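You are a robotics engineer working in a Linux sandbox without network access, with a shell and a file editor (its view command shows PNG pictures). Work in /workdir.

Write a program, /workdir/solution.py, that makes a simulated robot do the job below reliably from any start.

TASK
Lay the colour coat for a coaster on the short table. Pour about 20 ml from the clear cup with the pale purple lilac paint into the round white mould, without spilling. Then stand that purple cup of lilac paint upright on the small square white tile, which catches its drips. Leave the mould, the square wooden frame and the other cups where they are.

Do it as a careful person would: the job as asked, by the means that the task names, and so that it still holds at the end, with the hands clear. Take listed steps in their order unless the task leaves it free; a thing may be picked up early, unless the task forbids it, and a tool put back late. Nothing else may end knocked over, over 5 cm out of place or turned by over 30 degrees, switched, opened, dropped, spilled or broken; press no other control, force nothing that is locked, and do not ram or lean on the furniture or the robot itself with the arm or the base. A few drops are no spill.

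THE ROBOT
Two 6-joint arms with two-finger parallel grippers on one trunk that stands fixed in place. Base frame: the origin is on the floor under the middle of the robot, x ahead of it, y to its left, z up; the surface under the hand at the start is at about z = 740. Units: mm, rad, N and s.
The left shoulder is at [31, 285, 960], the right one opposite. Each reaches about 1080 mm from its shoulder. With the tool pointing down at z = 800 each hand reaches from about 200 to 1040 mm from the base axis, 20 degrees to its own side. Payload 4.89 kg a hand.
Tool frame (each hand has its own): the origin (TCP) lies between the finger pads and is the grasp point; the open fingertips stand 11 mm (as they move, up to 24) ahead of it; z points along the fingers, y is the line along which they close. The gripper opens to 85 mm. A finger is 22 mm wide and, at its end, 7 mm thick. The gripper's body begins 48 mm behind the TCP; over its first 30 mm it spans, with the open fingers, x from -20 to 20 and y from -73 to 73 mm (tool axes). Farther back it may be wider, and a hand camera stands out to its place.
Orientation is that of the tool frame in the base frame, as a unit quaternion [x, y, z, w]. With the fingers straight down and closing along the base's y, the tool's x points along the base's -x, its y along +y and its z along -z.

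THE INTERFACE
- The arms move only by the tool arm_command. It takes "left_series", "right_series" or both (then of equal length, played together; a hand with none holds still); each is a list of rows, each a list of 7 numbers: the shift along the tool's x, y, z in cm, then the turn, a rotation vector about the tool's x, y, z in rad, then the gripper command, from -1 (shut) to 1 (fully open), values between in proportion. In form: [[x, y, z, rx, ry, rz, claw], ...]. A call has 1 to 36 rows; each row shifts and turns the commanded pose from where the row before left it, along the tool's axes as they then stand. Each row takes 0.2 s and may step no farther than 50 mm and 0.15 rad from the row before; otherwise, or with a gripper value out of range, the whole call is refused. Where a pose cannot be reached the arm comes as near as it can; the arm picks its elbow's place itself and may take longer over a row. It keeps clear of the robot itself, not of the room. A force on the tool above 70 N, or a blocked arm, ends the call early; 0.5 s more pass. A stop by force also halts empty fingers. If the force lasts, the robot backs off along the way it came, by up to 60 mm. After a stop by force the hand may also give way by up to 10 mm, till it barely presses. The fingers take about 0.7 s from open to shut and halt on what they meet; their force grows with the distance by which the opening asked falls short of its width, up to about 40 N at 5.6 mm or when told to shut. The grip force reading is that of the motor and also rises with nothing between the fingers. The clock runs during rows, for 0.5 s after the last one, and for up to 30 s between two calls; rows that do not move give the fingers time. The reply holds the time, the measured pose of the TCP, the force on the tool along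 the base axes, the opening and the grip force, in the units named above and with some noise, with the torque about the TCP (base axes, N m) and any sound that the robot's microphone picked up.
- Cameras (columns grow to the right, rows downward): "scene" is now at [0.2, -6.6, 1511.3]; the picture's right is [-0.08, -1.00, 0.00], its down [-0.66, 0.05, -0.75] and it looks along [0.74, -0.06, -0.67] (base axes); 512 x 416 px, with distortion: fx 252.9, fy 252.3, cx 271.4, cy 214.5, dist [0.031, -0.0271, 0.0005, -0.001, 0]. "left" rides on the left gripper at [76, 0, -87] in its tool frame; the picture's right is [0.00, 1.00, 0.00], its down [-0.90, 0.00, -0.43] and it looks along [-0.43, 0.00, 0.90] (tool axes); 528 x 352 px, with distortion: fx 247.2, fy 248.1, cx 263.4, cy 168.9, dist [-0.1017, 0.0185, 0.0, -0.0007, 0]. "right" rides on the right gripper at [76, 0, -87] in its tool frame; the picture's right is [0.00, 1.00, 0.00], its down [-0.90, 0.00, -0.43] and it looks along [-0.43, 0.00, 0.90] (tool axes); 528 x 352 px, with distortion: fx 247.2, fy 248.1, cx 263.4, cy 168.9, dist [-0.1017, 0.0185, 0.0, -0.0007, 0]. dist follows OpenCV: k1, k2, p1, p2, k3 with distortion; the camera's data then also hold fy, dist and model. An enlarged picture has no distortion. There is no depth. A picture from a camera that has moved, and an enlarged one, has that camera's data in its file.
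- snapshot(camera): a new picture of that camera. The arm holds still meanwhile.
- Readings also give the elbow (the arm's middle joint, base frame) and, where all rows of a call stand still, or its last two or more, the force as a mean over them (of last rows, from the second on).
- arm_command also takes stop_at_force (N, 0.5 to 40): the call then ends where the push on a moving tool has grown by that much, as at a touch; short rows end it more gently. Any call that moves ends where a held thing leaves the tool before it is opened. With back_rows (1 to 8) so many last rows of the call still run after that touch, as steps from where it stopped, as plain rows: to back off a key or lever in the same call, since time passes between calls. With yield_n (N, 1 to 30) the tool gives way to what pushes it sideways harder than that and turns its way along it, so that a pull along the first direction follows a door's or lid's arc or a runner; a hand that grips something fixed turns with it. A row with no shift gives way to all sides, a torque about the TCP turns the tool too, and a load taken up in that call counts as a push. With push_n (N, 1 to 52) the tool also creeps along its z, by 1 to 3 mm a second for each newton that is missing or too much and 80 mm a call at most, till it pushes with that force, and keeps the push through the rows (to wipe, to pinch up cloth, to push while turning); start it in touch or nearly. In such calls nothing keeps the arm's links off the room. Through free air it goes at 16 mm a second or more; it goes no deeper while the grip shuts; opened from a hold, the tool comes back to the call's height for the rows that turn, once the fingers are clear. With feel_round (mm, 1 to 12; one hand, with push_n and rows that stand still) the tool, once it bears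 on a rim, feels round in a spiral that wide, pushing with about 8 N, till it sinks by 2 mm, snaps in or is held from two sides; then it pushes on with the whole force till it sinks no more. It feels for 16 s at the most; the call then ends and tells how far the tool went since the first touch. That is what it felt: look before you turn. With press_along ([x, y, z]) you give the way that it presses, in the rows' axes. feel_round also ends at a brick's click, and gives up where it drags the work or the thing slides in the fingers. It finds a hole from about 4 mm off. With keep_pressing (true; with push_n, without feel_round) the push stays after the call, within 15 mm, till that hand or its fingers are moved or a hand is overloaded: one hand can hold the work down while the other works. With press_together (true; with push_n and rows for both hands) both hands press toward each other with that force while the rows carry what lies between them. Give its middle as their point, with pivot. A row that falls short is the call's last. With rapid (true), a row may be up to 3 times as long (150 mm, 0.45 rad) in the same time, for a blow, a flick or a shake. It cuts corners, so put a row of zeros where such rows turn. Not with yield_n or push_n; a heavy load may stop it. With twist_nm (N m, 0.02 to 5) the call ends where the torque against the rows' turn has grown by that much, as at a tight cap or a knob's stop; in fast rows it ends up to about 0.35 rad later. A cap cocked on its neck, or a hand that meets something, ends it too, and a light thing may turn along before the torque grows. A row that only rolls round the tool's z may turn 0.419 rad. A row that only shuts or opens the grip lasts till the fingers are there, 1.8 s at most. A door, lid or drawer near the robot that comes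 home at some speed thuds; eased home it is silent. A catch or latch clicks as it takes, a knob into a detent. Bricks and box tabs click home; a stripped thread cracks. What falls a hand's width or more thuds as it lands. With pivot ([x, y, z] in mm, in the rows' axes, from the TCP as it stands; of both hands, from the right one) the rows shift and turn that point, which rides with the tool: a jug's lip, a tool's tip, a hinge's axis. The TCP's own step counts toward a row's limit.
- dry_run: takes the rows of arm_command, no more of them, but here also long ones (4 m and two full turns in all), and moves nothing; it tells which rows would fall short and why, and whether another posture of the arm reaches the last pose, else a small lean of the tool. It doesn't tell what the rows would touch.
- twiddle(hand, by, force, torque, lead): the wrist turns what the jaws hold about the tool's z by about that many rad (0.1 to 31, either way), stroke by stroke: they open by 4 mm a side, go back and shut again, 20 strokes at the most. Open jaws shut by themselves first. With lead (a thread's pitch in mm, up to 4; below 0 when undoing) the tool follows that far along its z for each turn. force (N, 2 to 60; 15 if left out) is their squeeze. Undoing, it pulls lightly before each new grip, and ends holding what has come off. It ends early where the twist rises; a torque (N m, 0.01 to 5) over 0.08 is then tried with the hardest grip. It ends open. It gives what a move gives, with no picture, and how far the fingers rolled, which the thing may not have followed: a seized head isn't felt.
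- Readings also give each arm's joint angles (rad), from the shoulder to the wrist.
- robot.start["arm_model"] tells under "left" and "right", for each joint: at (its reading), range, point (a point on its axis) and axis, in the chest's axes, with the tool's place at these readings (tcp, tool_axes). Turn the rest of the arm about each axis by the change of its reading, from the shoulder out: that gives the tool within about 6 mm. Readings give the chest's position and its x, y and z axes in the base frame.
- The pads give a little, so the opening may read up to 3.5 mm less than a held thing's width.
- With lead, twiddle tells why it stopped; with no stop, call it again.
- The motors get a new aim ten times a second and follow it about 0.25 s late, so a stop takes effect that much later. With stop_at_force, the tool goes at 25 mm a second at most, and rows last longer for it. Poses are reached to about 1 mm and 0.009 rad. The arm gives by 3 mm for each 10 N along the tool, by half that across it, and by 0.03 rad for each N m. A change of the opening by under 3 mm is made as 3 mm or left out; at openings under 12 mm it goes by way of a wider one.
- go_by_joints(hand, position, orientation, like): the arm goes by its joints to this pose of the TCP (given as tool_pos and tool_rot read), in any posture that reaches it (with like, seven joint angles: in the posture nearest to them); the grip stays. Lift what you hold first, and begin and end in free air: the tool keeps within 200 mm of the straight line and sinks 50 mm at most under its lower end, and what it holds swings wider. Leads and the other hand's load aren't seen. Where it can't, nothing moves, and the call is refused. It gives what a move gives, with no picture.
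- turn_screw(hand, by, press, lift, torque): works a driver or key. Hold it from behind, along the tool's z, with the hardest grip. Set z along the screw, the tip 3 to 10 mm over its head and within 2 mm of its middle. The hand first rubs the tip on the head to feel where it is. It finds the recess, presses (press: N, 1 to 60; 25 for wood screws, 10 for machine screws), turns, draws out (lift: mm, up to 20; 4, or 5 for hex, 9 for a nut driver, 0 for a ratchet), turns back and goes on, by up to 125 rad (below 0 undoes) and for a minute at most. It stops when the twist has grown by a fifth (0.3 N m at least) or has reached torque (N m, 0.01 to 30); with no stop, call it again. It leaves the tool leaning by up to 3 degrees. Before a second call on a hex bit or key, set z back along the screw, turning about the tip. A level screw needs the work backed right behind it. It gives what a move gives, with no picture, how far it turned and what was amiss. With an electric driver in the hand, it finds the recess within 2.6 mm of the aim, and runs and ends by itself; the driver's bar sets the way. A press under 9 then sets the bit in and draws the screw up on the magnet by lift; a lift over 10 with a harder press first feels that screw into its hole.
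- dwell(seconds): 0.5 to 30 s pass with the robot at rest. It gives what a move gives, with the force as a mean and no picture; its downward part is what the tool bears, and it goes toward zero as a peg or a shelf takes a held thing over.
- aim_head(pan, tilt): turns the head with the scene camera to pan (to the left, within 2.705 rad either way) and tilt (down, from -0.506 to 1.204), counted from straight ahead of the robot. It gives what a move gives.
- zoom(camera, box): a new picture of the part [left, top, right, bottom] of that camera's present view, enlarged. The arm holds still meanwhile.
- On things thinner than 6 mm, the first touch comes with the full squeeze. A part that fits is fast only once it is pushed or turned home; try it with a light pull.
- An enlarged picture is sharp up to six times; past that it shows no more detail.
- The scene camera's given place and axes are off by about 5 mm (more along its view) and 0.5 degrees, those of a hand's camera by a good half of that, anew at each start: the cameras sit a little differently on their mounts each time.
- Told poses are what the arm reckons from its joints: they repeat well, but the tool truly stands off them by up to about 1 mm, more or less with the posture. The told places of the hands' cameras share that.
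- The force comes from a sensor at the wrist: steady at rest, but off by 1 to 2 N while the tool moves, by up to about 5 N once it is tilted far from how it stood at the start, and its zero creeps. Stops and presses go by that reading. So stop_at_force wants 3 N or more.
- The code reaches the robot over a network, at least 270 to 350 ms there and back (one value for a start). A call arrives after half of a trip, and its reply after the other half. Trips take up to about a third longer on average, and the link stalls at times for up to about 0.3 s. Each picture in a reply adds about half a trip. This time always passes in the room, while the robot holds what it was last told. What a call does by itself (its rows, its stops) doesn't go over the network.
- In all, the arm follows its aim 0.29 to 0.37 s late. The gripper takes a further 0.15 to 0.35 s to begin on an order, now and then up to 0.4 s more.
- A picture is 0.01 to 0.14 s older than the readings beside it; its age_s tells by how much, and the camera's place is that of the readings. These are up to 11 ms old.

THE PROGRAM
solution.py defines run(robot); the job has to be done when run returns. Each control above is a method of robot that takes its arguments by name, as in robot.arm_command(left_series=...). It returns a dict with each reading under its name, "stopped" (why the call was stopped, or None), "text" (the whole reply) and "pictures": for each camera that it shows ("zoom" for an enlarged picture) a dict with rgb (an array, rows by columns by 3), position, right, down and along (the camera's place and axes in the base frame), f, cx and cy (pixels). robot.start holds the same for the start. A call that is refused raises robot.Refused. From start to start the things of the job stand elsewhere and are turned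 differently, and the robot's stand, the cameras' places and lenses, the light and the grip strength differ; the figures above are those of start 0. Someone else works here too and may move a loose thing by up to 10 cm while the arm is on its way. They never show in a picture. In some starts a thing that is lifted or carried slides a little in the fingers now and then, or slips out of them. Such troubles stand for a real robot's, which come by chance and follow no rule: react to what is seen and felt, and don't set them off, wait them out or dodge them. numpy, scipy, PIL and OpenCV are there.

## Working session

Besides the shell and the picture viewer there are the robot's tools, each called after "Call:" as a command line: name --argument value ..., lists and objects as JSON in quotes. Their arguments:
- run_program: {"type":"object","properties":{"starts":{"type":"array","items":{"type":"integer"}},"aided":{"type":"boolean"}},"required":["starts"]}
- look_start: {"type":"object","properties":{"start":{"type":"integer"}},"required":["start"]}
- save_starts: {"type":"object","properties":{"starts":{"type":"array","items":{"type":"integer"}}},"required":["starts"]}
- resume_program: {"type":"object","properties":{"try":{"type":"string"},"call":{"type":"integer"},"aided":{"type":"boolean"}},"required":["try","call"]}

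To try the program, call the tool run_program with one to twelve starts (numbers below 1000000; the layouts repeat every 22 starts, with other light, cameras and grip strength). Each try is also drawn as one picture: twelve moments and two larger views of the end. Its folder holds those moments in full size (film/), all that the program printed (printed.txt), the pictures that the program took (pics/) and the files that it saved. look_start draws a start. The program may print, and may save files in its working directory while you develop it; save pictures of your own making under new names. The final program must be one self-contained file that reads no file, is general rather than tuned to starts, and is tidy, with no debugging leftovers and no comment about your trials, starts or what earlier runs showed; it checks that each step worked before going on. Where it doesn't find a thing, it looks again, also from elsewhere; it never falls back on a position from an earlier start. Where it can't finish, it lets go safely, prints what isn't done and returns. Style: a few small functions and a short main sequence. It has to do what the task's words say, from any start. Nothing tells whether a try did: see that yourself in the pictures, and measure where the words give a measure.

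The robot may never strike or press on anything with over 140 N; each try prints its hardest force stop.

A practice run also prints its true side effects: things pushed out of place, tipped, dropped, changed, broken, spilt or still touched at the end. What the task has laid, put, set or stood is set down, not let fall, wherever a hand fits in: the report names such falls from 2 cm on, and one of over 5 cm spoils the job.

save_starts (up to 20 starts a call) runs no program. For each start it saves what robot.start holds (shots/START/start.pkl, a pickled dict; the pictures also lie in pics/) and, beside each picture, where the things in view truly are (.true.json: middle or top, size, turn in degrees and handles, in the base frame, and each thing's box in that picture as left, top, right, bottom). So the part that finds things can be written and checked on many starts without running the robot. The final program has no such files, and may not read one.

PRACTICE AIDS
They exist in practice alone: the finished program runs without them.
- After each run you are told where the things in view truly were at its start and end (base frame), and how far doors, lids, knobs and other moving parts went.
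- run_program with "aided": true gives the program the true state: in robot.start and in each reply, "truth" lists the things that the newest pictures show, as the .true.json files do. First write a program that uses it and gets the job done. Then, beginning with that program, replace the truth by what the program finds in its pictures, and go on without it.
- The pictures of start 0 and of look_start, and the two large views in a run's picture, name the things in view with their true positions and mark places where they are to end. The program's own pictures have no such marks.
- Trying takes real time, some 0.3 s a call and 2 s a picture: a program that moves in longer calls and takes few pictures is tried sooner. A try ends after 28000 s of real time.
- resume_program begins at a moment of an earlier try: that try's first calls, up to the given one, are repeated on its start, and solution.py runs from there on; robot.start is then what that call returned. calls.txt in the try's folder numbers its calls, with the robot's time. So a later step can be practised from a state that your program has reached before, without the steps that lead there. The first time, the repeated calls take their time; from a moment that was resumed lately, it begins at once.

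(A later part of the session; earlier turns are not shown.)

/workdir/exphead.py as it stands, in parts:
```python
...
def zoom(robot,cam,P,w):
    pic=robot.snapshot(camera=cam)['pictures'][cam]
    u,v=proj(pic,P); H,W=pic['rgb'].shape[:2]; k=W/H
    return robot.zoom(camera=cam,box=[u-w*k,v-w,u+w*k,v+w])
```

View /workdir/m.png

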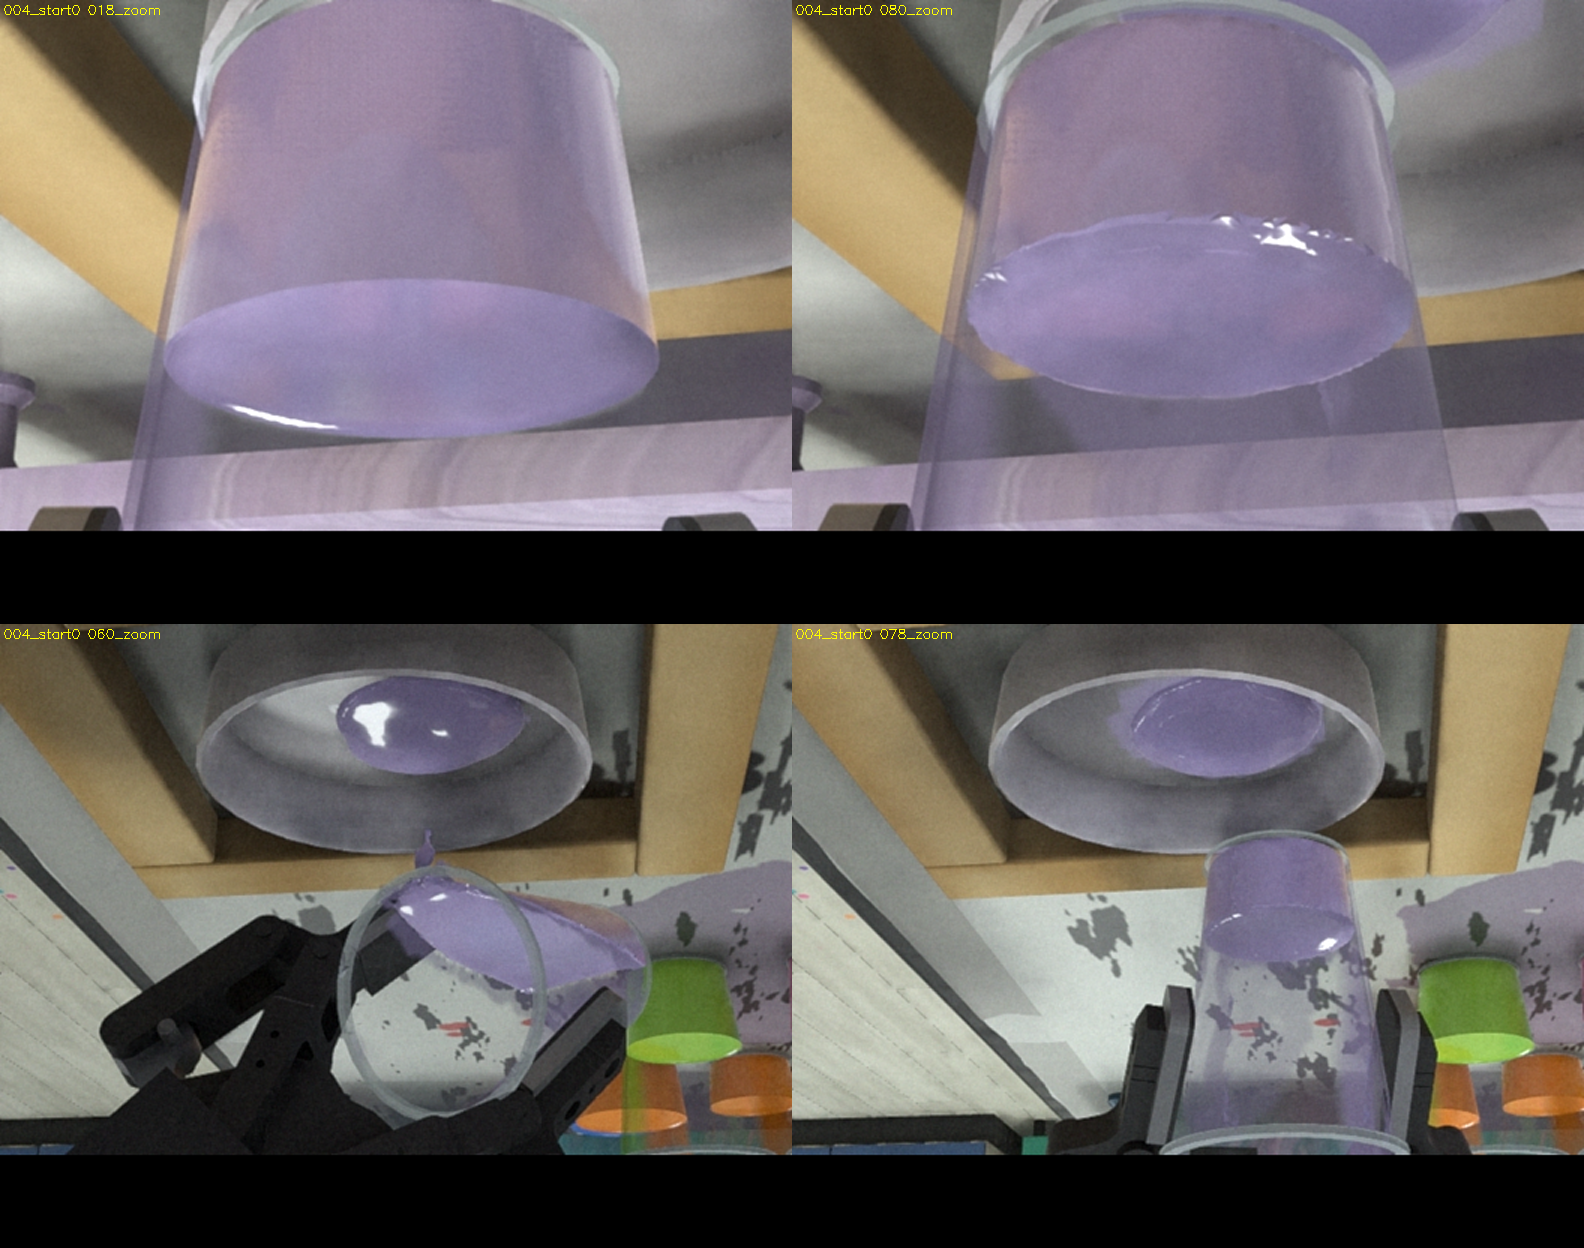

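```bash
cd /workdir && cat > solution.py <<'E'
import numpy as np, cv2, pickle
from scipy.spatial.transform import Rotation as Rot
np.set_printoptions(precision=2,suppress=True,linewidth=200)
UP=np.array([0,0,1.]); A=np.radians(45)
def hv(psi): return np.array([np.cos(psi),np.sin(psi),0])
def ori(psi,a=A):
    z=hv(psi)*np.cos(a)-UP*np.sin(a); y=hv(psi+np.pi/2)
    return np.c_[np.cross(y,z),y,z]
S={}; LOG=[]
def pose(h): return np.array(S['r'][h+'_tool_pos']),Rot.from_quat(S['r'][h+'_tool_rot']).as_matrix()
def rows_of(h,poses,claw):
    p0,R0=pose(h); rows=[]
    for p,R in poses:
        rows.append([float(x) for x in [*(R0.T@(p-p0)/10),*Rot.from_matrix(R0.T@R).as_rotvec(),claw]]); p0,R0=p,R
    return rows
def path(robot,h,poses,claw,**kw):
    rows=rows_of(h,poses,claw)
    for i in range(0,len(rows),36):
        S['r']=robot.arm_command(**{h+'_series':rows[i:i+36]},**kw)
    p,R=pose(h); print('  err',p-poses[-1][0],np.degrees(Rot.from_matrix(R@poses[-1][1].T).as_rotvec()),S['r']['stopped'],S['r'][h+'_opening'],S['r'][h+'_finger_force'])
def line(h,p,R,step,turn):
    p0,R0=pose(h); rv=Rot.from_matrix(R0.T@R).as_rotvec()
    n=int(max(2,np.ceil(1.57*np.linalg.norm(p-p0)/step),np.ceil(1.57*np.linalg.norm(rv)/turn)))
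    return [(p0+(p-p0)*s,R0@Rot.from_rotvec(rv*s).as_matrix()) for s in (1-np.cos(np.linspace(0,np.pi,n+1)[1:]))/2]
def move(robot,h,p,R,claw,step=45,turn=0.13,**kw): path(robot,h,line(h,p,R,step,turn),claw,**kw)
def proj(pic,P):
    d=np.array(P)-pic['position']; x=d@pic['right']/(d@pic['along']); y=d@pic['down']/(d@pic['along'])
    k=pic.get('dist',[0]*5); r2=x*x+y*y; s=1+k[0]*r2+k[1]*r2*r2
    return np.array([pic['cx']+pic['f']*x*s,pic['cy']+pic.get('fy',pic['f'])*y*s])
TR={}
def note(tag,r,cam,h):
    LOG.append(dict(tag=tag,pic=r['pictures'][cam],truth=r['truth'],pose=pose(h),hand=h,time=S['r']['time'],opening=S['r'][h+'_opening']))
    for t in r['truth']:
        k={'coaster mold':'mould','ceramic tile':'tile'}.get(t['name'])
        if t is r['truth'][0] and t['name']=='paint cup' and ('cup' not in TR or abs(t['yaw']-TR['yaw'])<400): k='cup'
        if k:
            c=np.array(t['centre'])
            if k in TR and np.linalg.norm(TR[k]-c)>8 and (k!='cup' or not S.get('held')): print('MOVED',k,TR[k],c,tag)
            TR[k]=c
            if k=='cup': TR['yaw']=t['yaw']; TR['cupt']=t
def snap(robot,tag,cam,h):
    r=robot.snapshot(camera=cam); note(tag,r,cam,h); return r['pictures'][cam]
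def zoomed(robot,tag,cam,h,pic,P,w):
    u,v=proj(pic,P); H,W=pic['rgb'].shape[:2]; k=W/H
    u=np.clip(u,w*k,W-w*k); v=np.clip(v,w,H-w)
    note(tag,robot.zoom(camera=cam,box=[float(x) for x in (u-w*k,v-w,u+w*k,v+w)]),'zoom',h)
def look(robot,tag,h,P,w):
    pic=snap(robot,tag,h,h); zoomed(robot,tag+'_z',h,h,pic,P,w)
J={'left':np.array([60,420.]),'right':np.array([60,-420.])}
def bearing(h,p): d=p[:2]-J[h]; return np.arctan2(d[1],d[0])
def run(robot):
    try: job(robot)
    finally: pickle.dump(LOG,open('log.pkl','wb'))
def job(robot):
    S['r']=robot.start
    note('start',robot.start,'scene','left')
    for h,sg in (('left',1),('right',-1)): move(robot,h,np.array([550,sg*460,1050.]),ori(0,np.pi/2),1)
    S['r']=robot.aim_head(pan=-0.06,tilt=0.73)
    pic=snap(robot,'scene','scene','left')
    zoomed(robot,'survey','scene','left',pic,(820,-60,740),85)
    zoomed(robot,'survey_tile','scene','left',pic,TR['tile'],36)
    zoomed(robot,'survey_cup','scene','left',pic,TR['cup'],36)
    d={h:np.linalg.norm(TR['tile'][:2]-J[h]) for h in J}; h='left' if d['left']<1060 else 'right'; sg=1 if h=='right' else -1
    print(h,d,TR)
    for back in (140,70,0):
        for _ in range(3):
            c=TR['cup'].copy(); g=np.r_[c[:2],802]; psi=bearing(h,g); R=ori(psi)
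            move(robot,h,g-R[:,2]*back,R,1)
            look(robot,f'pre{back}',h,np.r_[c[:2],775],{140:55,70:70,0:130}[back])
            if np.linalg.norm(TR['cup']-c)<4: break
            if back<140: move(robot,h,g-R[:,2]*140,R,1)
    cl=55/42.5-1
    S['r']=robot.arm_command(**{h+'_series':[[0,0,0,0,0,0,cl]]*4}); S['held']=True
    look(robot,'gripped',h,g-UP*45,62)
    move(robot,h,g+UP*50,R,cl,step=15)
    look(robot,'lifted',h,g+UP*5,62); print(TR['cupt'])
    M=np.r_[TR['mould'][:2],764]; b=bearing(h,M)
    gm=M+UP*(62+28)
    move(robot,h,gm-hv(b)*60,ori(b),cl,step=25,turn=0.08)
    snap(robot,'mould',h,h)
    M=np.r_[TR['mould'][:2],764]; gm=M+UP*(62+28)
    move(robot,h,gm,ori(b),cl,step=25,turn=0.08)
    look(robot,'level0',h,gm-UP*45,62); print(TR['cupt'])
    d=b+sg*np.pi/2; pd=hv(d); ax=np.cross(UP,pd); R0=ori(d-sg*np.radians(45))
    def P(th):
        t=np.radians(th); Q=Rot.from_rotvec(ax*t).as_matrix()
        lip=M+pd*2+[0,0,14+max(85*np.cos(t)-10*np.sin(t),18)]
        return lip-Q@(pd*32+[0,0,23]),Q@R0
    for k,t in enumerate((60,71,74)):
        move(robot,h,*P(0),cl,step=15,turn=0.1)
        path(robot,h,[P(x) for x in np.r_[np.arange(4,t-8,4),np.arange(t-8,t+.1,1)]],cl)
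        S['r']=robot.dwell(seconds=8)
        snap(robot,f'tilt{k+1}',h,h); print(TR['cupt'],S['r'][h+'_joint angles'])
        path(robot,h,[P(x) for x in np.linspace(t,0,22)[1:]],cl)
        move(robot,h,gm,ori(b),cl,step=15,turn=0.1)
        S['r']=robot.dwell(seconds=3)
        look(robot,f'level{k+1}',h,gm-UP*45,62); print(TR['cupt'])
    for back,up in ((70,50),(0,15)):
        for _ in range(3):
            T=TR['tile'].copy(); g=np.r_[T[:2],747+62]; psi=bearing(h,g)
            move(robot,h,g-hv(psi)*back+UP*up,ori(psi),cl,step=25,turn=0.08)
            snap(robot,f'tile{back}',h,h)
            if np.linalg.norm(TR['tile']-T)<4: break
    print(S['r'][h+'_joint angles'])
    p,R=pose(h)
    path(robot,h,[(p-UP*z,R) for z in np.arange(2,30,2)],cl,stop_at_force=4)
    print('down at',pose(h)[0],S['r'][h+'_ft_force'])
    S['r']=robot.arm_command(**{h+'_series':[[0,0,0,0,0,0,1]]*4})
    p,R=pose(h)
    move(robot,h,p-R[:,2]*120,R,1,step=25)
    look(robot,'placed',h,np.r_[T[:2],770],80)
    move(robot,h,np.array([550,-sg*460,1050.]),ori(0,np.pi/2),1)
    zoomed(robot,'end_mould','scene',h,pic,M,35)
E
```

```text
(no output)
```

Call:
run_program --starts '[1,2,9,10,11,12]' --aided true

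```text
start 1: the program ran to its end; ended at 155 s after 65 calls; force stops 0; side effects: none; picture: runs/005_start1/film.png
truly, at the start (base frame, mm): paint cup middle [780.0, -85.0, 783.0], turned 2.0 degrees; coaster mold middle [770.0, 65.0, 752.0], turned -90.0 degrees; ceramic tile middle [1016.0, 60.0, 743.0], turned -115.0 degrees; painting on push pins middle [818.0, 334.0, 764.0], turned -90.0 degrees
truly, at the end (base frame, mm): paint cup middle [1020.0, 58.0, 790.0], turned 15.0 degrees; coaster mold middle [770.0, 65.0, 752.0], turned -90.0 degrees; ceramic tile middle [1016.0, 60.0, 743.0], turned -115.0 degrees; painting on push pins middle [799.0, -536.0, 764.0], turned -90.0 degrees; painting on push pins middle [818.0, 334.0, 764.0], turned -90.0 degrees; paint cup middle [838.0, -331.0, 783.0], turned 9.0 degrees; paint cup middle [842.0, -263.0, 783.0], turned -25.0 degrees
'foot_top_z': [788.0, 875.0]}
  err [ 0.07  0.97 -0.7 ] [-0.38  0.13 -0.26] None 59.2 15.6
  err [ 0.5 -0.5  0. ] [ 0.19 -0.48  0.16] None 59.2 16.2
{'name': 'paint cup', 'centre': [771.0, 65.0, 834.0], 'size': [66.0, 63.0, 85.0], 'yaw': 11.0, 'tilt': 0, 'foot_top_z': [791.0, 877.0]}
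  err [-0.22  0.77  0.4 ] [-0.24  0.02 -0.23] None 59.2 16.2
  err [ 0.43 -0.04 -0.55] [0.2  0.25 0.08] None 58.5 14.0
{'name': 'paint cup', 'centre': [793.0, 107.0, 818.0], 'size': [66.0, 63.0, 85.0], 'yaw': -32.0, 'tilt': 58, 'foot_top_z': [765.0, 871.0]} [0.344, 0.826, 0.0, 1.562, 2.981, 1.878, -1.286]
  err [-0.32 -0.43  0.7 ] [ 0.03 -0.19  0.24] None 58.5 14.4
  err [-0.3  0.   0. ] [-0.11  0.18 -0.29] None 58.5 14.4
{'name': 'paint cup', 'centre': [772.0, 64.0, 838.0], 'size': [66.0, 63.0, 85.0], 'yaw': 10.0, 'tilt': 2, 'foot_top_z': [793.0, 882.0]}
  err [-0.02  0.47 -0.3 ] [0.09 0.08 0.21] None 58.5 13.9
  err [-0.19  0.52  0.11] [-0.02 -0.   -0.06] None 58.5 14.1
{'name': 'paint cup', 'centre': [791.0, 105.0, 812.0], 'size': [66.0, 63.0, 85.0], 'yaw': -31.0, 'tilt': 69, 'foot_top_z': [763.0, 861.0]} [0.401, 0.892, 0.0, 1.543, 3.082, 2.063, -1.358]
  err [ 0.18 -0.23  0.3 ] [ 0.11 -0.05 -0.08] None 58.5 13.9
  err [ 0.6 -1.  -0.7] [ 0.04 -0.03  0.2 ] None 58.5 13.6
{'name': 'paint cup', 'centre': [773.0, 63.0, 837.0], 'size': [66.0, 63.0, 85.0], 'yaw': 10.0, 'tilt': 2, 'foot_top_z': [793.0, 882.0]}
  err [-0.42 -0.03  0.  ] [-0.03 -0.13 -0.24] None 58.5 14.0
  err [ 0.56 -0.08  0.08] [ 0.25  0.26 -0.01] None 58.5 14.1
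{'name': 'paint cup', 'centre': [791.0, 104.0, 814.0], 'size': [66.0, 63.0, 85.0], 'yaw': -30.0, 'tilt': 72, 'foot_top_z': [767.0, 862.0]} [0.417, 0.908, 0.0, 1.527, 3.091, 2.117, -1.382]
  err [-0.32  0.27  0.4 ] [-0.09 -0.43  0.14] None 58.5 14.1
  err [ 0.8 -0.7  0. ] [-0.16  0.23  0.19] None 58.5 14.3
{'name': 'paint cup', 'centre': [773.0, 63.0, 838.0], 'size': [66.0, 63.0, 85.0], 'yaw': 10.0, 'tilt': 2, 'foot_top_z': [793.0, 882.0]}
  err [-0.29  0.13 -0.3 ] [ 0.09  0.15 -0.29] None 58.5 14.0
  err [-0.1  0.1 -0.4] [ 0.09 -0.07  0.22] None 58.5 13.9
[0.202, 1.288, 0.0, 0.688, 2.754, 1.464, -0.11]
  err [ 0.2 -0.2 10.9] [0. 0. 0.] stopped in row 13 (left hand): the force on the tool changed by as much as was asked; the commanded pose now lies on the row's line, as far along as the tool got 58.8 14.7
down at [1016.1   59.9  806.5] [-1.7, 1.2, 0.7]
  err [-0.17  0.34  0.1 ] [0. 0. 0.] None 85.3 0.0
  err [1.  0.5 0. ] [-0.11 -0.23  0.11] None 85.3 0.0

start 2: the program ran to its end; ended at 148 s after 65 calls; force stops 0; side effects: none; picture: runs/005_start2/film.png
truly, at the start (base frame, mm): paint cup middle [795.0, -84.0, 783.0], turned -35.0 degrees; coaster mold middle [820.0, 115.0, 752.0], turned -90.0 degrees; ceramic tile middle [1024.0, 128.0, 743.0], turned 161.0 degrees; paint cup middle [892.0, -213.0, 783.0], turned -25.0 degrees; paint cup middle [888.0, -281.0, 783.0], turned 9.0 degrees; paint cup middle [914.0, -139.0, 783.0], turned -141.0 degrees; painting on push pins middle [868.0, 383.0, 764.0], turned -90.0 degrees; paint cup middle [963.0, -302.0, 783.0], turned 83.0 degrees; paint cup middle [983.0, -126.0, 783.0], turned -38.0 degrees; paint cup middle [1006.0, -196.0, 783.0], turned -105.0 degrees; painting on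 push pins middle [849.0, -486.0, 764.0], turned -90.0 degrees; unpinned stretcher frame middle [820.0, 115.0, 749.0], turned -90.0 degrees; paint cup middle [1008.0, -55.0, 783.0], turned -163.0 degrees
truly, at the end (base frame, mm): paint cup middle [1030.0, 125.0, 790.0], turned -17.0 degrees; coaster mold middle [820.0, 115.0, 752.0], turned -90.0 degrees; ceramic tile middle [1024.0, 128.0, 743.0], turned 161.0 degrees; painting on push pins middle [849.0, -486.0, 764.0], turned -90.0 degrees; painting on push pins middle [868.0, 383.0, 764.0], turned -90.0 degrees
t_top_z': [788.0, 874.0]}
  err [-0.22  0.45 -0.1 ] [-0.1  -0.01  0.11] None 59.5 12.5
  err [-0.2  0.2 -0.6] [-0.1  -0.01  0.11] None 58.8 11.1
{'name': 'paint cup', 'centre': [820.0, 115.0, 837.0], 'size': [66.0, 63.0, 85.0], 'yaw': -22.0, 'tilt': 1, 'foot_top_z': [794.0, 880.0]}
  err [-0.07 -0.44  0.  ] [ 0.14 -0.1  -0.21] None 58.8 10.6
  err [0.47 0.32 0.25] [-0.28  0.22  0.03] None 58.8 11.4
{'name': 'paint cup', 'centre': [838.0, 159.0, 820.0], 'size': [66.0, 63.0, 85.0], 'yaw': -48.0, 'tilt': 60, 'foot_top_z': [759.0, 881.0]} [0.264, 0.864, 0.0, 1.477, 2.939, 1.871, -1.285]
  err [ 0.13 -0.14 -0.1 ] [ 0.16 -0.19 -0.  ] None 58.8 11.1
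  err [ 0.   0.  -0.2] [-0.1  -0.01  0.11] None 58.8 10.8
{'name': 'paint cup', 'centre': [820.0, 114.0, 837.0], 'size': [66.0, 63.0, 85.0], 'yaw': -22.0, 'tilt': 1, 'foot_top_z': [794.0, 880.0]}
  err [-0.27 -0.04  0.1 ] [0.11 0.28 0.09] None 58.8 10.9
  err [ 0.77 -0.09  0.01] [ 0.07 -0.2  -0.28] None 58.8 11.3
{'name': 'paint cup', 'centre': [838.0, 156.0, 813.0], 'size': [66.0, 63.0, 85.0], 'yaw': -42.0, 'tilt': 70, 'foot_top_z': [755.0, 870.0]} [0.321, 0.934, 0.0, 1.449, 3.033, 2.065, -1.361]
  err [ 0.03 -0.64  0.4 ] [0.05 0.19 0.11] None 58.8 10.7
  err [ 0.   0.3 -0.4] [ 0.15 -0.06  0.09] None 58.8 10.8
{'name': 'paint cup', 'centre': [821.0, 114.0, 838.0], 'size': [66.0, 63.0, 85.0], 'yaw': -22.0, 'tilt': 1, 'foot_top_z': [794.0, 881.0]}
  err [-0.77  0.36 -0.4 ] [-0.28 -0.2  -0.03] None 58.8 11.1
  err [0.93 0.05 0.48] [ 0.38  0.29 -0.04] None 58.8 10.7
{'name': 'paint cup', 'centre': [839.0, 154.0, 814.0], 'size': [66.0, 63.0, 85.0], 'yaw': -42.0, 'tilt': 72, 'foot_top_z': [757.0, 871.0]} [0.337, 0.948, 0.0, 1.435, 3.037, 2.119, -1.384]
  err [-0.37 -0.14  0.  ] [-0.08 -0.08 -0.05] None 58.8 10.6
  err [ 0.2  0.1 -0.7] [-0.04 -0.18 -0.11] None 58.8 11.1
{'name': 'paint cup', 'centre': [823.0, 113.0, 838.0], 'size': [66.0, 63.0, 85.0], 'yaw': -22.0, 'tilt': 4, 'foot_top_z': [793.0, 883.0]}
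  err [-0.41  0.51  0.4 ] [ 0.11 -0.06  0.34] None 58.8 10.6
  err [ 0.2 -0.5  0.3] [ 0.05 -0.05  0.2 ] None 58.8 10.8
[0.134, 1.241, 0.0, 0.784, 2.805, 1.463, -0.112]
  err [0.3 0.2 9.9] [0. 0. 0.] stopped in row 12 (left hand): the force on the tool changed by as much as was asked; the commanded pose now lies on the row's line, as far along as the tool got 58.8 10.5
down at [1024.5  127.7  806.2] [-0.2, -0.8, 1.1]
  err [-0.57 -0.09 -0.47] [0. 0. 0.] None 84.8 0.1
  err [-1.  -0.6 -0.4] [-0.34 -0.11  0.11] None 84.8 0.1

start 9: the program ran to its end; ended at 147 s after 65 calls; force stops 0; side effects: none; picture: runs/005_start9/film.png
truly, at the start (base frame, mm): paint cup middle [766.0, -151.0, 783.0], turned -106.0 degrees; coaster mold middle [770.0, 15.0, 752.0], turned -90.0 degrees; ceramic tile middle [1040.0, -49.0, 743.0], turned -92.0 degrees; paint cup middle [838.0, -381.0, 783.0], turned 9.0 degrees; painting on push pins middle [818.0, 284.0, 764.0], turned -90.0 degrees; paint cup middle [842.0, -313.0, 783.0], turned -25.0 degrees; painting on push pins middle [799.0, -586.0, 764.0], turned -90.0 degrees; paint cup middle [913.0, -402.0, 783.0], turned 83.0 degrees; paint cup middle [863.0, -239.0, 783.0], turned -141.0 degrees; paint cup middle [956.0, -296.0, 783.0], turned -105.0 degrees; paint cup middle [933.0, -226.0, 783.0], turned -38.0 degrees; paint cup middle [1000.0, -398.0, 783.0], turned 135.0 degrees; unpinned stretcher frame middle [770.0, 15.0, 749.0], turned -90.0 degrees
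truly, at the end (base frame, mm): paint cup middle [1041.0, -50.0, 790.0], turned -106.0 degrees; coaster mold middle [770.0, 15.0, 752.0], turned -90.0 degrees; ceramic tile middle [1040.0, -49.0, 743.0], turned -92.0 degrees; painting on push pins middle [799.0, -586.0, 764.0], turned -90.0 degrees; paint cup middle [838.0, -381.0, 783.0], turned 9.0 degrees; painting on push pins middle [818.0, 284.0, 764.0], turned -90.0 degrees; paint cup middle [842.0, -313.0, 783.0], turned -25.0 degrees
 'foot_top_z': [787.0, 874.0]}
  err [-1.04 -0.15 -1.  ] [ 0.27 -0.16  0.13] None 60.5 17.6
  err [0.2 0.8 0.8] [-0.19 -0.18  0.32] None 60.5 17.7
{'name': 'paint cup', 'centre': [771.0, 15.0, 834.0], 'size': [66.0, 63.0, 85.0], 'yaw': -94.0, 'tilt': 1, 'foot_top_z': [791.0, 877.0]}
  err [ 0.03 -1.02  0.1 ] [-0.08  0.15 -0.42] None 60.5 18.5
  err [ 0.08  0.42 -0.45] [-0.07 -0.04  0.11] None 60.5 18.1
{'name': 'paint cup', 'centre': [798.0, -29.0, 817.0], 'size': [66.0, 63.0, 85.0], 'yaw': -41.0, 'tilt': 60, 'foot_top_z': [764.0, 871.0]} [0.436, 0.892, 0.0, 1.424, 2.915, 1.88, -1.285]
  err [ 0.13 -0.02  0.1 ] [-0.01  0.09 -0.09] None 60.5 18.1
  err [-0.4  0.2  0.5] [-0.01 -0.2  -0.13] None 60.5 18.0
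{'name': 'paint cup', 'centre': [770.0, 15.0, 834.0], 'size': [66.0, 63.0, 85.0], 'yaw': -95.0, 'tilt': 1, 'foot_top_z': [791.0, 877.0]}
  err [-0.47  0.08 -0.7 ] [0.04 0.16 0.39] None 60.5 18.0
  err [0.64 0.22 0.31] [-0.08  0.12 -0.18] None 60.5 18.0
{'name': 'paint cup', 'centre': [797.0, -27.0, 812.0], 'size': [66.0, 63.0, 85.0], 'yaw': -33.0, 'tilt': 71, 'foot_top_z': [763.0, 862.0]} [0.49, 0.956, 0.0, 1.395, 2.991, 2.068, -1.351]
  err [ 0.33 -0.32 -0.1 ] [-0.22  0.12 -0.08] None 60.5 17.6
  err [-0.1  0.7  0. ] [ 0.14 -0.16 -0.19] None 60.5 17.8
{'name': 'paint cup', 'centre': [771.0, 15.0, 834.0], 'size': [66.0, 63.0, 85.0], 'yaw': -95.0, 'tilt': 1, 'foot_top_z': [790.0, 877.0]}
  err [-0.27  0.28  0.1 ] [ 0.19 -0.13  0.19] None 60.5 17.9
  err [0.69 0.07 0.28] [0.04 0.1  0.18] None 60.5 18.0
{'name': 'paint cup', 'centre': [797.0, -26.0, 815.0], 'size': [66.0, 63.0, 85.0], 'yaw': -28.0, 'tilt': 74, 'foot_top_z': [767.0, 863.0]} [0.503, 0.969, 0.0, 1.388, 3.014, 2.112, -1.382]
  err [-0.07 -0.12 -0.1 ] [-0.12 -0.21 -0.39] None 60.5 17.8
  err [-0.7  0.1  0.1] [-0.05  0.01  0.14] None 60.5 17.2
{'name': 'paint cup', 'centre': [770.0, 15.0, 833.0], 'size': [66.0, 63.0, 85.0], 'yaw': -95.0, 'tilt': 1, 'foot_top_z': [790.0, 876.0]}
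  err [0.27 0.68 0.  ] [ 0.02 -0.2   0.09] None 60.5 18.3
  err [-0.5  0.3 -0.5] [-0.   -0.1   0.09] None 60.5 17.6
[0.208, 1.396, 0.0, 0.459, 2.635, 1.463, -0.11]
  err [ 0.3 -0.4 15. ] [0. 0. 0.] stopped in row 10 (right hand): the force on the tool changed by as much as was asked; the commanded pose now lies on the row's line, as far along as the tool got 60.5 18.5
down at [1039.8  -49.1  810.5] [0.3, 0.1, 3.4]
  err [0.86 0.16 0.4 ] [-0.06 -0.01 -0.15] None 85.0 0.1
  err [-0.4  0.   1.2] [ 0.23  0.23 -0.11] None 85.0 0.1

start 10: the program ran to its end; ended at 152 s after 65 calls; force stops 0; side effects: none; picture: runs/005_start10/film.png
truly, at the start (base frame, mm): paint cup middle [788.0, -89.0, 783.0], turned 164.0 degrees; coaster mold middle [820.0, 115.0, 752.0], turned -90.0 degrees; ceramic tile middle [1047.0, 99.0, 743.0], turned 101.0 degrees; painting on push pins middle [868.0, 383.0, 764.0], turned -90.0 degrees
truly, at the end (base frame, mm): paint cup middle [1047.0, 99.0, 790.0], turned -166.0 degrees; coaster mold middle [820.0, 115.0, 752.0], turned -90.0 degrees; ceramic tile middle [1047.0, 99.0, 743.0], turned 101.0 degrees; painting on push pins middle [849.0, -486.0, 764.0], turned -90.0 degrees; painting on push pins middle [868.0, 383.0, 764.0], turned -90.0 degrees
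op_z': [788.0, 874.0]}
  err [-0.82 -0.25 -0.6 ] [ 0.12 -0.43 -0.01] None 60.2 16.8
  err [0.5 0.2 0.4] [-0.35  0.4  -0.02] None 60.2 16.8
{'name': 'paint cup', 'centre': [820.0, 115.0, 834.0], 'size': [66.0, 63.0, 85.0], 'yaw': 177.0, 'tilt': 1, 'foot_top_z': [791.0, 878.0]}
  err [-0.17  0.46  0.  ] [ 0.28 -0.04  0.3 ] None 60.2 17.3
  err [ 0.27 -0.28 -0.25] [-0.11 -0.02 -0.19] None 60.2 17.4
{'name': 'paint cup', 'centre': [839.0, 161.0, 817.0], 'size': [66.0, 63.0, 85.0], 'yaw': 144.0, 'tilt': 60, 'foot_top_z': [759.0, 875.0]} [0.265, 0.866, 0.0, 1.478, 2.946, 1.873, -1.286]
  err [-0.07 -0.04  0.1 ] [ 0.02 -0.02 -0.16] None 60.2 17.4
  err [ 0.4 -0.2  0.2] [-0.1  -0.01  0.11] None 60.2 17.8
{'name': 'paint cup', 'centre': [820.0, 114.0, 834.0], 'size': [66.0, 63.0, 85.0], 'yaw': 177.0, 'tilt': 0, 'foot_top_z': [791.0, 877.0]}
  err [-0.57 -0.04  0.3 ] [ 0.24 -0.19  0.18] None 59.5 12.8
  err [ 0.77 -0.19 -0.19] [ 0.19  0.16 -0.18] None 59.5 12.8
{'name': 'paint cup', 'centre': [839.0, 157.0, 811.0], 'size': [66.0, 63.0, 85.0], 'yaw': 152.0, 'tilt': 73, 'foot_top_z': [758.0, 864.0]} [0.321, 0.934, 0.0, 1.445, 3.021, 2.066, -1.358]
  err [-0.27  0.46  0.2 ] [-0.31 -0.    0.26] None 59.5 12.6
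  err [ 0.  -0.2 -0.3] [-0.03  0.13  0.02] None 59.5 12.5
{'name': 'paint cup', 'centre': [822.0, 114.0, 835.0], 'size': [66.0, 63.0, 85.0], 'yaw': 179.0, 'tilt': 3, 'foot_top_z': [791.0, 880.0]}
  err [-0.17 -0.44  0.  ] [-0.21 -0.2   0.15] None 59.5 12.3
  err [ 0.43  0.55 -0.02] [ 0.4   0.03 -0.26] None 58.9 11.4
{'name': 'paint cup', 'centre': [839.0, 156.0, 812.0], 'size': [66.0, 63.0, 85.0], 'yaw': 156.0, 'tilt': 77, 'foot_top_z': [763.0, 862.0]} [0.335, 0.948, 0.0, 1.44, 3.051, 2.117, -1.389]
  err [-0.07  0.66 -0.2 ] [0.05 0.07 0.26] None 57.6 8.2
  err [ 0.3 -0.3  0. ] [-0.2   0.11 -0.19] None 57.0 5.6
{'name': 'paint cup', 'centre': [827.0, 110.0, 838.0], 'size': [66.0, 63.0, 85.0], 'yaw': -170.0, 'tilt': 9, 'foot_top_z': [789.0, 888.0]}
  err [-0.03  0.45  0.1 ] [ 0.   -0.03 -0.05] None 57.0 6.2
  err [-0.4  0.2  0.4] [ 0.   -0.03 -0.05] None 57.0 5.5
[0.159, 1.347, 0.0, 0.557, 2.683, 1.461, -0.112]
  err [ 0.4 -0.1 11.7] [0. 0. 0.] stopped in row 12 (left hand): the force on the tool changed by as much as was asked; the commanded pose now lies on the row's line, as far along as the tool got 57.0 5.9
down at [1047.    99.1  808.1] [1.0, -1.1, 2.3]
  err [ 0.41 -0.21 -0.22] [0. 0. 0.] None 85.1 0.0
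  err [-2.8 -1.7  0.4] [ 0.34 -0.23  0.23] None 85.1 0.1

start 11: the program ran to its end; ended at 149 s after 65 calls; force stops 0; side effects: none; picture: runs/005_start11/film.png
truly, at the start (base frame, mm): paint cup middle [655.0, -115.0, 783.0], turned -162.0 degrees; coaster mold middle [770.0, 65.0, 752.0], turned -90.0 degrees; ceramic tile middle [1065.0, 94.0, 743.0], turned -175.0 degrees; painting on push pins middle [818.0, 334.0, 764.0], turned -90.0 degrees; paint cup middle [842.0, -263.0, 783.0], turned -25.0 degrees; paint cup middle [838.0, -331.0, 783.0], turned 9.0 degrees; paint cup middle [863.0, -189.0, 783.0], turned -141.0 degrees; unpinned stretcher frame middle [770.0, 65.0, 749.0], turned -90.0 degrees; paint cup middle [913.0, -352.0, 783.0], turned 83.0 degrees; paint cup middle [933.0, -176.0, 783.0], turned -38.0 degrees
truly, at the end (base frame, mm): paint cup middle [1066.0, 94.0, 790.0], turned -137.0 degrees; coaster mold middle [770.0, 65.0, 752.0], turned -90.0 degrees; ceramic tile middle [1065.0, 94.0, 743.0], turned -175.0 degrees; painting on push pins middle [799.0, -536.0, 764.0], turned -90.0 degrees; painting on push pins middle [818.0, 334.0, 764.0], turned -90.0 degrees; paint cup middle [838.0, -331.0, 783.0], turned 9.0 degrees; paint cup middle [842.0, -263.0, 783.0], turned -25.0 degrees
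789.0, 874.0]}
  err [ 0.17 -0.53  0.2 ] [-0.29 -0.42 -0.18] None 60.0 17.1
  err [ 0.7  0.1 -0.4] [0.29 0.13 0.26] None 60.4 17.7
{'name': 'paint cup', 'centre': [771.0, 65.0, 834.0], 'size': [66.0, 63.0, 85.0], 'yaw': -146.0, 'tilt': 1, 'foot_top_z': [790.0, 877.0]}
  err [-0.22  0.37  0.2 ] [-0.14 -0.13  0.02] None 60.4 17.6
  err [ 0.03 -0.64 -0.25] [-0.11  0.36 -0.28] None 60.4 17.1
{'name': 'paint cup', 'centre': [793.0, 109.0, 818.0], 'size': [66.0, 63.0, 85.0], 'yaw': 161.0, 'tilt': 60, 'foot_top_z': [763.0, 873.0]} [0.342, 0.824, 0.0, 1.566, 2.986, 1.869, -1.292]
  err [-0.42 -0.03  0.4 ] [ 0.   -0.05  0.18] None 60.4 17.4
  err [ 0.5  0.7 -1.1] [ 0.47 -0.33 -0.13] None 60.4 17.6
{'name': 'paint cup', 'centre': [771.0, 66.0, 833.0], 'size': [66.0, 63.0, 85.0], 'yaw': -146.0, 'tilt': 1, 'foot_top_z': [790.0, 877.0]}
  err [-0.92 -0.63  0.1 ] [-0.45  0.02  0.29] None 60.4 17.2
  err [0.81 0.32 0.01] [ 0.1   0.15 -0.17] None 60.4 17.3
{'name': 'paint cup', 'centre': [793.0, 108.0, 812.0], 'size': [66.0, 63.0, 85.0], 'yaw': 158.0, 'tilt': 72, 'foot_top_z': [762.0, 863.0]} [0.4, 0.892, 0.0, 1.539, 3.077, 2.059, -1.365]
  err [ 0.58 -0.83  1.1 ] [-0.09  0.08  0.29] None 60.4 17.1
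  err [-0.5  0.8 -1.2] [ 0.04 -0.12 -0.21] None 60.4 17.4
{'name': 'paint cup', 'centre': [770.0, 66.0, 833.0], 'size': [66.0, 63.0, 85.0], 'yaw': -146.0, 'tilt': 1, 'foot_top_z': [790.0, 877.0]}
  err [ 0.18 -0.43  0.2 ] [ 0.23 -0.13 -0.13] None 60.4 17.4
  err [-0.64  0.62 -0.72] [ 0.17  0.19 -0.05] None 60.4 17.1
{'name': 'paint cup', 'centre': [791.0, 108.0, 814.0], 'size': [66.0, 63.0, 85.0], 'yaw': 157.0, 'tilt': 75, 'foot_top_z': [765.0, 863.0]} [0.415, 0.906, 0.0, 1.532, 3.096, 2.115, -1.382]
  err [-0.02 -0.73  0.9 ] [-0.12  0.02  0.58] None 60.4 17.4
  err [ 0.3  0.4 -0.7] [-0.08 -0.36 -0.35] None 60.4 17.5
{'name': 'paint cup', 'centre': [771.0, 66.0, 833.0], 'size': [66.0, 63.0, 85.0], 'yaw': -146.0, 'tilt': 1, 'foot_top_z': [790.0, 877.0]}
  err [ 0.08  0.8  -1.2 ] [ 0.19  0.2  -0.15] None 60.4 16.8
  err [-0.5 -0.7 -0.1] [ 0.19 -0.01  0.37] None 60.4 16.8
[0.164, 1.447, 0.0, 0.347, 2.573, 1.471, -0.105]
  err [ 0.8  0.1 13.8] [0. 0. 0.] stopped in row 11 (left hand): the force on the tool changed by as much as was asked; the commanded pose now lies on the row's line, as far along as the tool got 60.4 17.2
down at [1065.3   93.4  809.7] [1.3, 3.0, 1.7]
  err [-0.    0.62 -0.02] [-0.1   0.02 -0.04] None 85.2 0.1
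  err [1.2 0.5 0.4] [-0.23 -0.    0.  ] None 85.2 0.1

start 12: the program ran to its end; ended at 157 s after 65 calls; force stops 0; side effects: none; picture: runs/005_start12/film.png
truly, at the start (base frame, mm): paint cup middle [871.0, -145.0, 783.0], turned 1.0 degrees; coaster mold middle [820.0, 15.0, 752.0], turned -90.0 degrees; ceramic tile middle [995.0, -40.0, 743.0], turned 169.0 degrees
truly, at the end (base frame, mm): paint cup middle [996.0, -42.0, 790.0], turned 10.0 degrees; coaster mold middle [820.0, 15.0, 752.0], turned -90.0 degrees; ceramic tile middle [995.0, -40.0, 743.0], turned 169.0 degrees; painting on push pins middle [849.0, -586.0, 764.0], turned -90.0 degrees; paint cup middle [888.0, -381.0, 783.0], turned 9.0 degrees
1.0, 'tilt': 1, 'foot_top_z': [788.0, 874.0]}
  err [ 0.45  0.78 -0.2 ] [ 0.03 -0.21  0.03] None 59.7 11.1
  err [-0.4 -0.2  0.1] [ 0.03 -0.21  0.03] None 59.7 11.3
{'name': 'paint cup', 'centre': [819.0, 15.0, 834.0], 'size': [66.0, 63.0, 85.0], 'yaw': 8.0, 'tilt': 1, 'foot_top_z': [791.0, 877.0]}
  err [0.39 0.22 0.3 ] [-0.11  0.31 -0.01] None 59.7 11.5
  err [ 0.35 -0.23 -0.45] [ 0.04  0.09 -0.21] None 59.7 11.0
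{'name': 'paint cup', 'centre': [844.0, 60.0, 818.0], 'size': [66.0, 63.0, 85.0], 'yaw': -33.0, 'tilt': 61, 'foot_top_z': [765.0, 870.0]} [0.379, 0.942, 0.0, 1.312, 2.854, 1.878, -1.283]
  err [-1.01  0.12  0.3 ] [-0.13 -0.07  0.14] None 59.7 10.9
  err [ 0.9 -0.5 -0.4] [0.37 0.08 0.01] None 59.3 9.7
{'name': 'paint cup', 'centre': [820.0, 14.0, 837.0], 'size': [66.0, 63.0, 85.0], 'yaw': 8.0, 'tilt': 1, 'foot_top_z': [793.0, 880.0]}
  err [-0.41 -0.18 -0.3 ] [-0.42 -0.04  0.12] None 59.3 9.8
  err [0.41 0.18 0.11] [0.27 0.31 0.  ] None 59.3 10.0
{'name': 'paint cup', 'centre': [841.0, 55.0, 813.0], 'size': [66.0, 63.0, 85.0], 'yaw': -30.0, 'tilt': 72, 'foot_top_z': [765.0, 861.0]} [0.433, 1.005, 0.0, 1.281, 2.927, 2.068, -1.354]
  err [0.29 0.42 0.  ] [ 0.07 -0.19 -0.23] None 59.3 10.1
  err [ 0.  -0.7  0.6] [0.04 0.   0.12] None 59.3 9.5
{'name': 'paint cup', 'centre': [819.0, 14.0, 837.0], 'size': [66.0, 63.0, 85.0], 'yaw': 8.0, 'tilt': 1, 'foot_top_z': [794.0, 881.0]}
  err [-0.71  0.52 -0.3 ] [-0.16  0.14  0.23] None 59.3 9.2
  err [-0.01 -0.93 -0.32] [-0.1   0.05 -0.29] None 59.3 9.1
{'name': 'paint cup', 'centre': [841.0, 54.0, 815.0], 'size': [66.0, 63.0, 85.0], 'yaw': -30.0, 'tilt': 74, 'foot_top_z': [768.0, 861.0]} [0.447, 1.021, 0.0, 1.274, 2.955, 2.112, -1.379]
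  err [0.49 0.52 0.2 ] [ 0.14 -0.32  0.1 ] None 58.9 8.9
  err [-0.1 -0.1  0.4] [-0.02  0.18  0.09] None 58.9 9.4
{'name': 'paint cup', 'centre': [821.0, 14.0, 838.0], 'size': [66.0, 63.0, 85.0], 'yaw': 8.0, 'tilt': 1, 'foot_top_z': [794.0, 881.0]}
  err [-0.09  0.3   0.2 ] [ 0.02 -0.18  0.06] None 58.9 9.7
  err [-0.2 -0.3 -0.4] [0.22 0.03 0.01] None 58.9 9.0
[0.304, 1.367, 0.0, 0.517, 2.662, 1.464, -0.11]
  err [ 0.   0.1 11.2] [-0.1   0.02 -0.04] stopped in row 12 (left hand): the force on the tool changed by as much as was asked; the commanded pose now lies on the row's line, as far along as the tool got 59.3 9.8
down at [994.8 -40.2 806.8] [-0.5, -1.6, 1.9]
  err [-0.03  0.39 -0.36] [-0.02 -0.1   0.01] None 85.1 0.0
  err [ 0.2  1.1 -0.5] [-0.34 -0.   -0.34] None 85.1 0.0
```

```bash
cd /workdir; for s in 1 2 9 10 11 12; do echo == $s; grep -E "err|MOVED" runs/005_start$s/printed.txt | awk '{printf "%s/%s ", $(NF-1), $NF}'; echo; grep MOVED runs/005_start$s/printed.txt; done; ls runs/005_start1; cat > logs.py <<'E'
import pickle,numpy as np,cv2,glob
def load(run): return pickle.load(open(f'runs/{run}/log.pkl','rb'))
def sheet(items,cols,sc,out='m.png'):
    ims=[]
    for lab,im in items:
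        im=cv2.resize(np.ascontiguousarray(im[:,:,::-1] if im.ndim==3 else np.dstack([im]*3)),None,fx=sc,fy=sc,interpolation=cv2.INTER_AREA if sc<1 else cv2.INTER_CUBIC)
        cv2.putText(im,str(lab),(3,14),0,0.45,(0,0,0),3); cv2.putText(im,str(lab),(3,14),0,0.45,(0,255,255),1); ims.append(im)
    H=max(i.shape[0] for i in ims); W=max(i.shape[1] for i in ims)
    ims=[np.pad(i,((0,H-i.shape[0]),(0,W-i.shape[1]),(0,0))) for i in ims]
    while len(ims)%cols: ims.append(ims[0]*0)
    cv2.imwrite(out,np.vstack([np.hstack(ims[i:i+cols]) for i in range(0,len(ims),cols)]))
E
python3 -c "
from logs import *
sheet([(s,e['pic']['rgb']) for s in (1,2,9,10,11,12) for e in load(f'005_start{s}') if e['tag']=='survey'],3,1)
"
```

```text
== 1
85.3/0.0 85.3/0.0 85.3/0.0 85.3/0.1 85.3/0.1 59.2/16.0 59.2/15.6 59.2/16.2 59.2/16.2 58.5/14.0 58.5/14.4 58.5/14.4 58.5/13.9 58.5/14.1 58.5/13.9 58.5/13.6 58.5/14.0 58.5/14.1 58.5/14.1 58.5/14.3 58.5/14.0 58.5/13.9 58.8/14.7 85.3/0.0 85.3/0.0 
== 2
85.2/0.1 85.2/0.1 85.2/0.1 85.2/0.2 85.2/0.0 59.5/12.6 59.5/12.5 58.8/11.1 58.8/10.6 58.8/11.4 58.8/11.1 58.8/10.8 58.8/10.9 58.8/11.3 58.8/10.7 58.8/10.8 58.8/11.1 58.8/10.7 58.8/10.6 58.8/11.1 58.8/10.6 58.8/10.8 58.8/10.5 84.8/0.1 84.8/0.1 
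== 9
85.0/0.0 85.0/0.0 85.0/0.0 85.0/0.1 85.0/0.1 60.5/17.7 60.5/17.6 60.5/17.7 60.5/18.5 60.5/18.1 60.5/18.1 60.5/18.0 60.5/18.0 60.5/18.0 60.5/17.6 60.5/17.8 60.5/17.9 60.5/18.0 60.5/17.8 60.5/17.2 60.5/18.3 60.5/17.6 60.5/18.5 85.0/0.1 85.0/0.1 
== 10
85.1/0.2 85.1/0.0 85.1/0.0 85.1/0.1 85.1/0.0 60.5/16.5 60.2/16.8 60.2/16.8 60.2/17.3 60.2/17.4 60.2/17.4 60.2/17.8 59.5/12.8 59.5/12.8 59.5/12.6 59.5/12.5 59.5/12.3 58.9/11.4 57.6/8.2 57.0/5.6 57.0/6.2 57.0/5.5 57.0/5.9 85.1/0.0 85.1/0.1 
== 11
85.2/0.1 85.2/0.1 85.2/0.0 85.2/0.1 85.2/0.1 60.0/16.5 60.0/17.1 60.4/17.7 60.4/17.6 60.4/17.1 60.4/17.4 60.4/17.6 60.4/17.2 60.4/17.3 60.4/17.1 60.4/17.4 60.4/17.4 60.4/17.1 60.4/17.4 60.4/17.5 60.4/16.8 60.4/16.8 60.4/17.2 85.2/0.1 85.2/0.1 
== 12
85.1/0.1 85.1/0.0 85.1/0.0 85.1/0.2 85.1/0.0 59.7/11.2 59.7/11.1 59.7/11.3 59.7/11.5 59.7/11.0 59.7/10.9 59.3/9.7 59.3/9.8 59.3/10.0 59.3/10.1 59.3/9.5 59.3/9.2 59.3/9.1 58.9/8.9 58.9/9.4 58.9/9.7 58.9/9.0 59.3/9.8 85.1/0.0 85.1/0.0 
calls.txt
film
film.png
log.pkl
pics
printed.txt
solution.py
```

View /workdir/m.png

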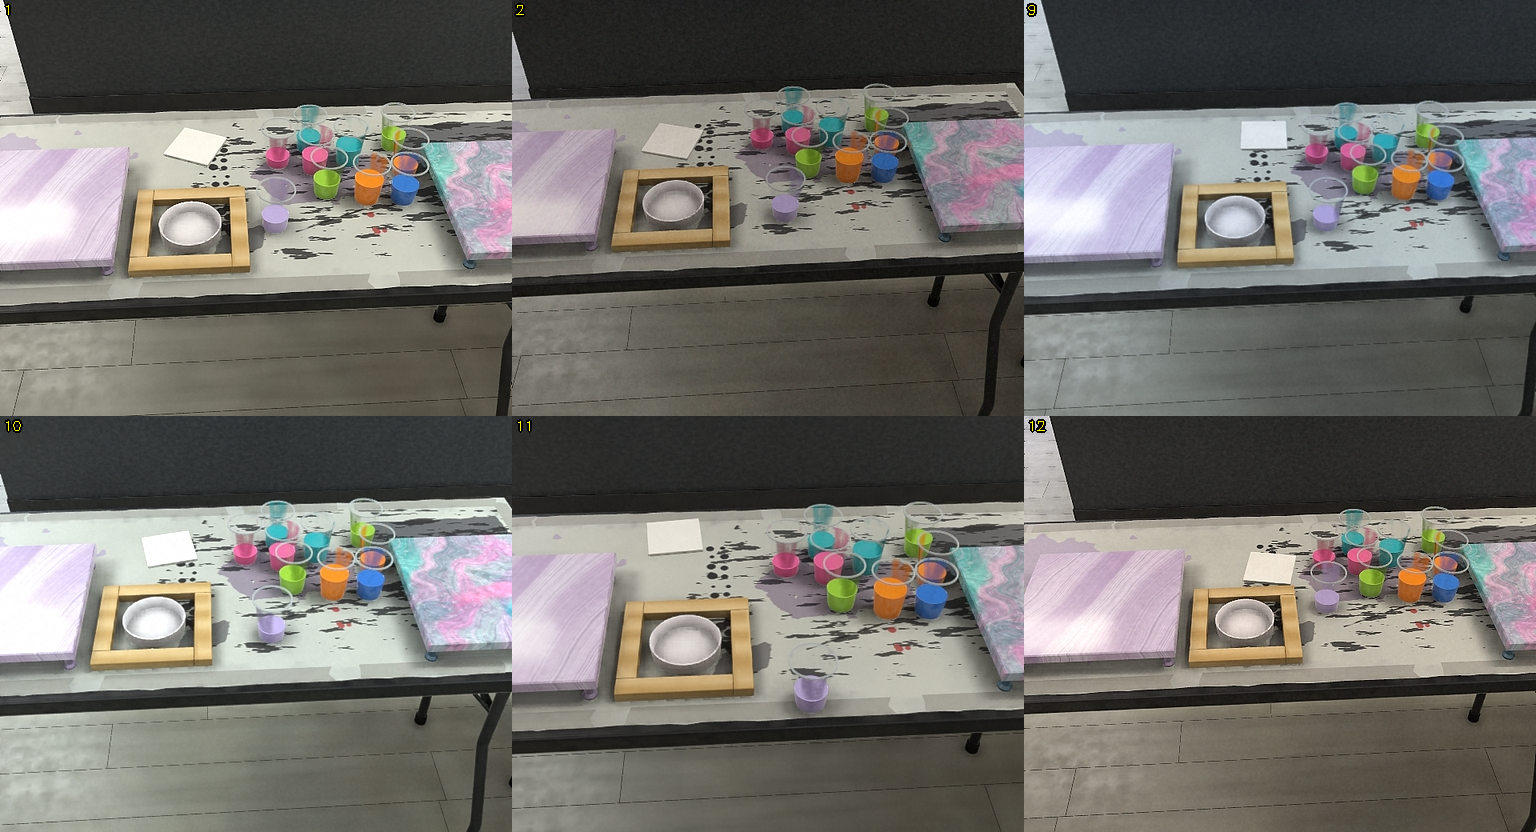

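```bash
cd /workdir && python3 -c "
from logs import *
sheet([(f'{s} '+e['tag'],e['pic']['rgb']) for s in (2,10,11,12) for e in load(f'005_start{s}') if e['tag'] in ('pre140_z','pre0','mould','tile70','tile0')],5,0.65)
sheet([(f'{s} '+e['tag'],e['pic']['rgb']) for s in (2,9,10,12) for e in load(f'005_start{s}') if e['tag'] in ('level0_z','level1_z','level2_z','level3_z','end_mould')],5,0.65,'m2.png')
"
```

```text
(no output)
```

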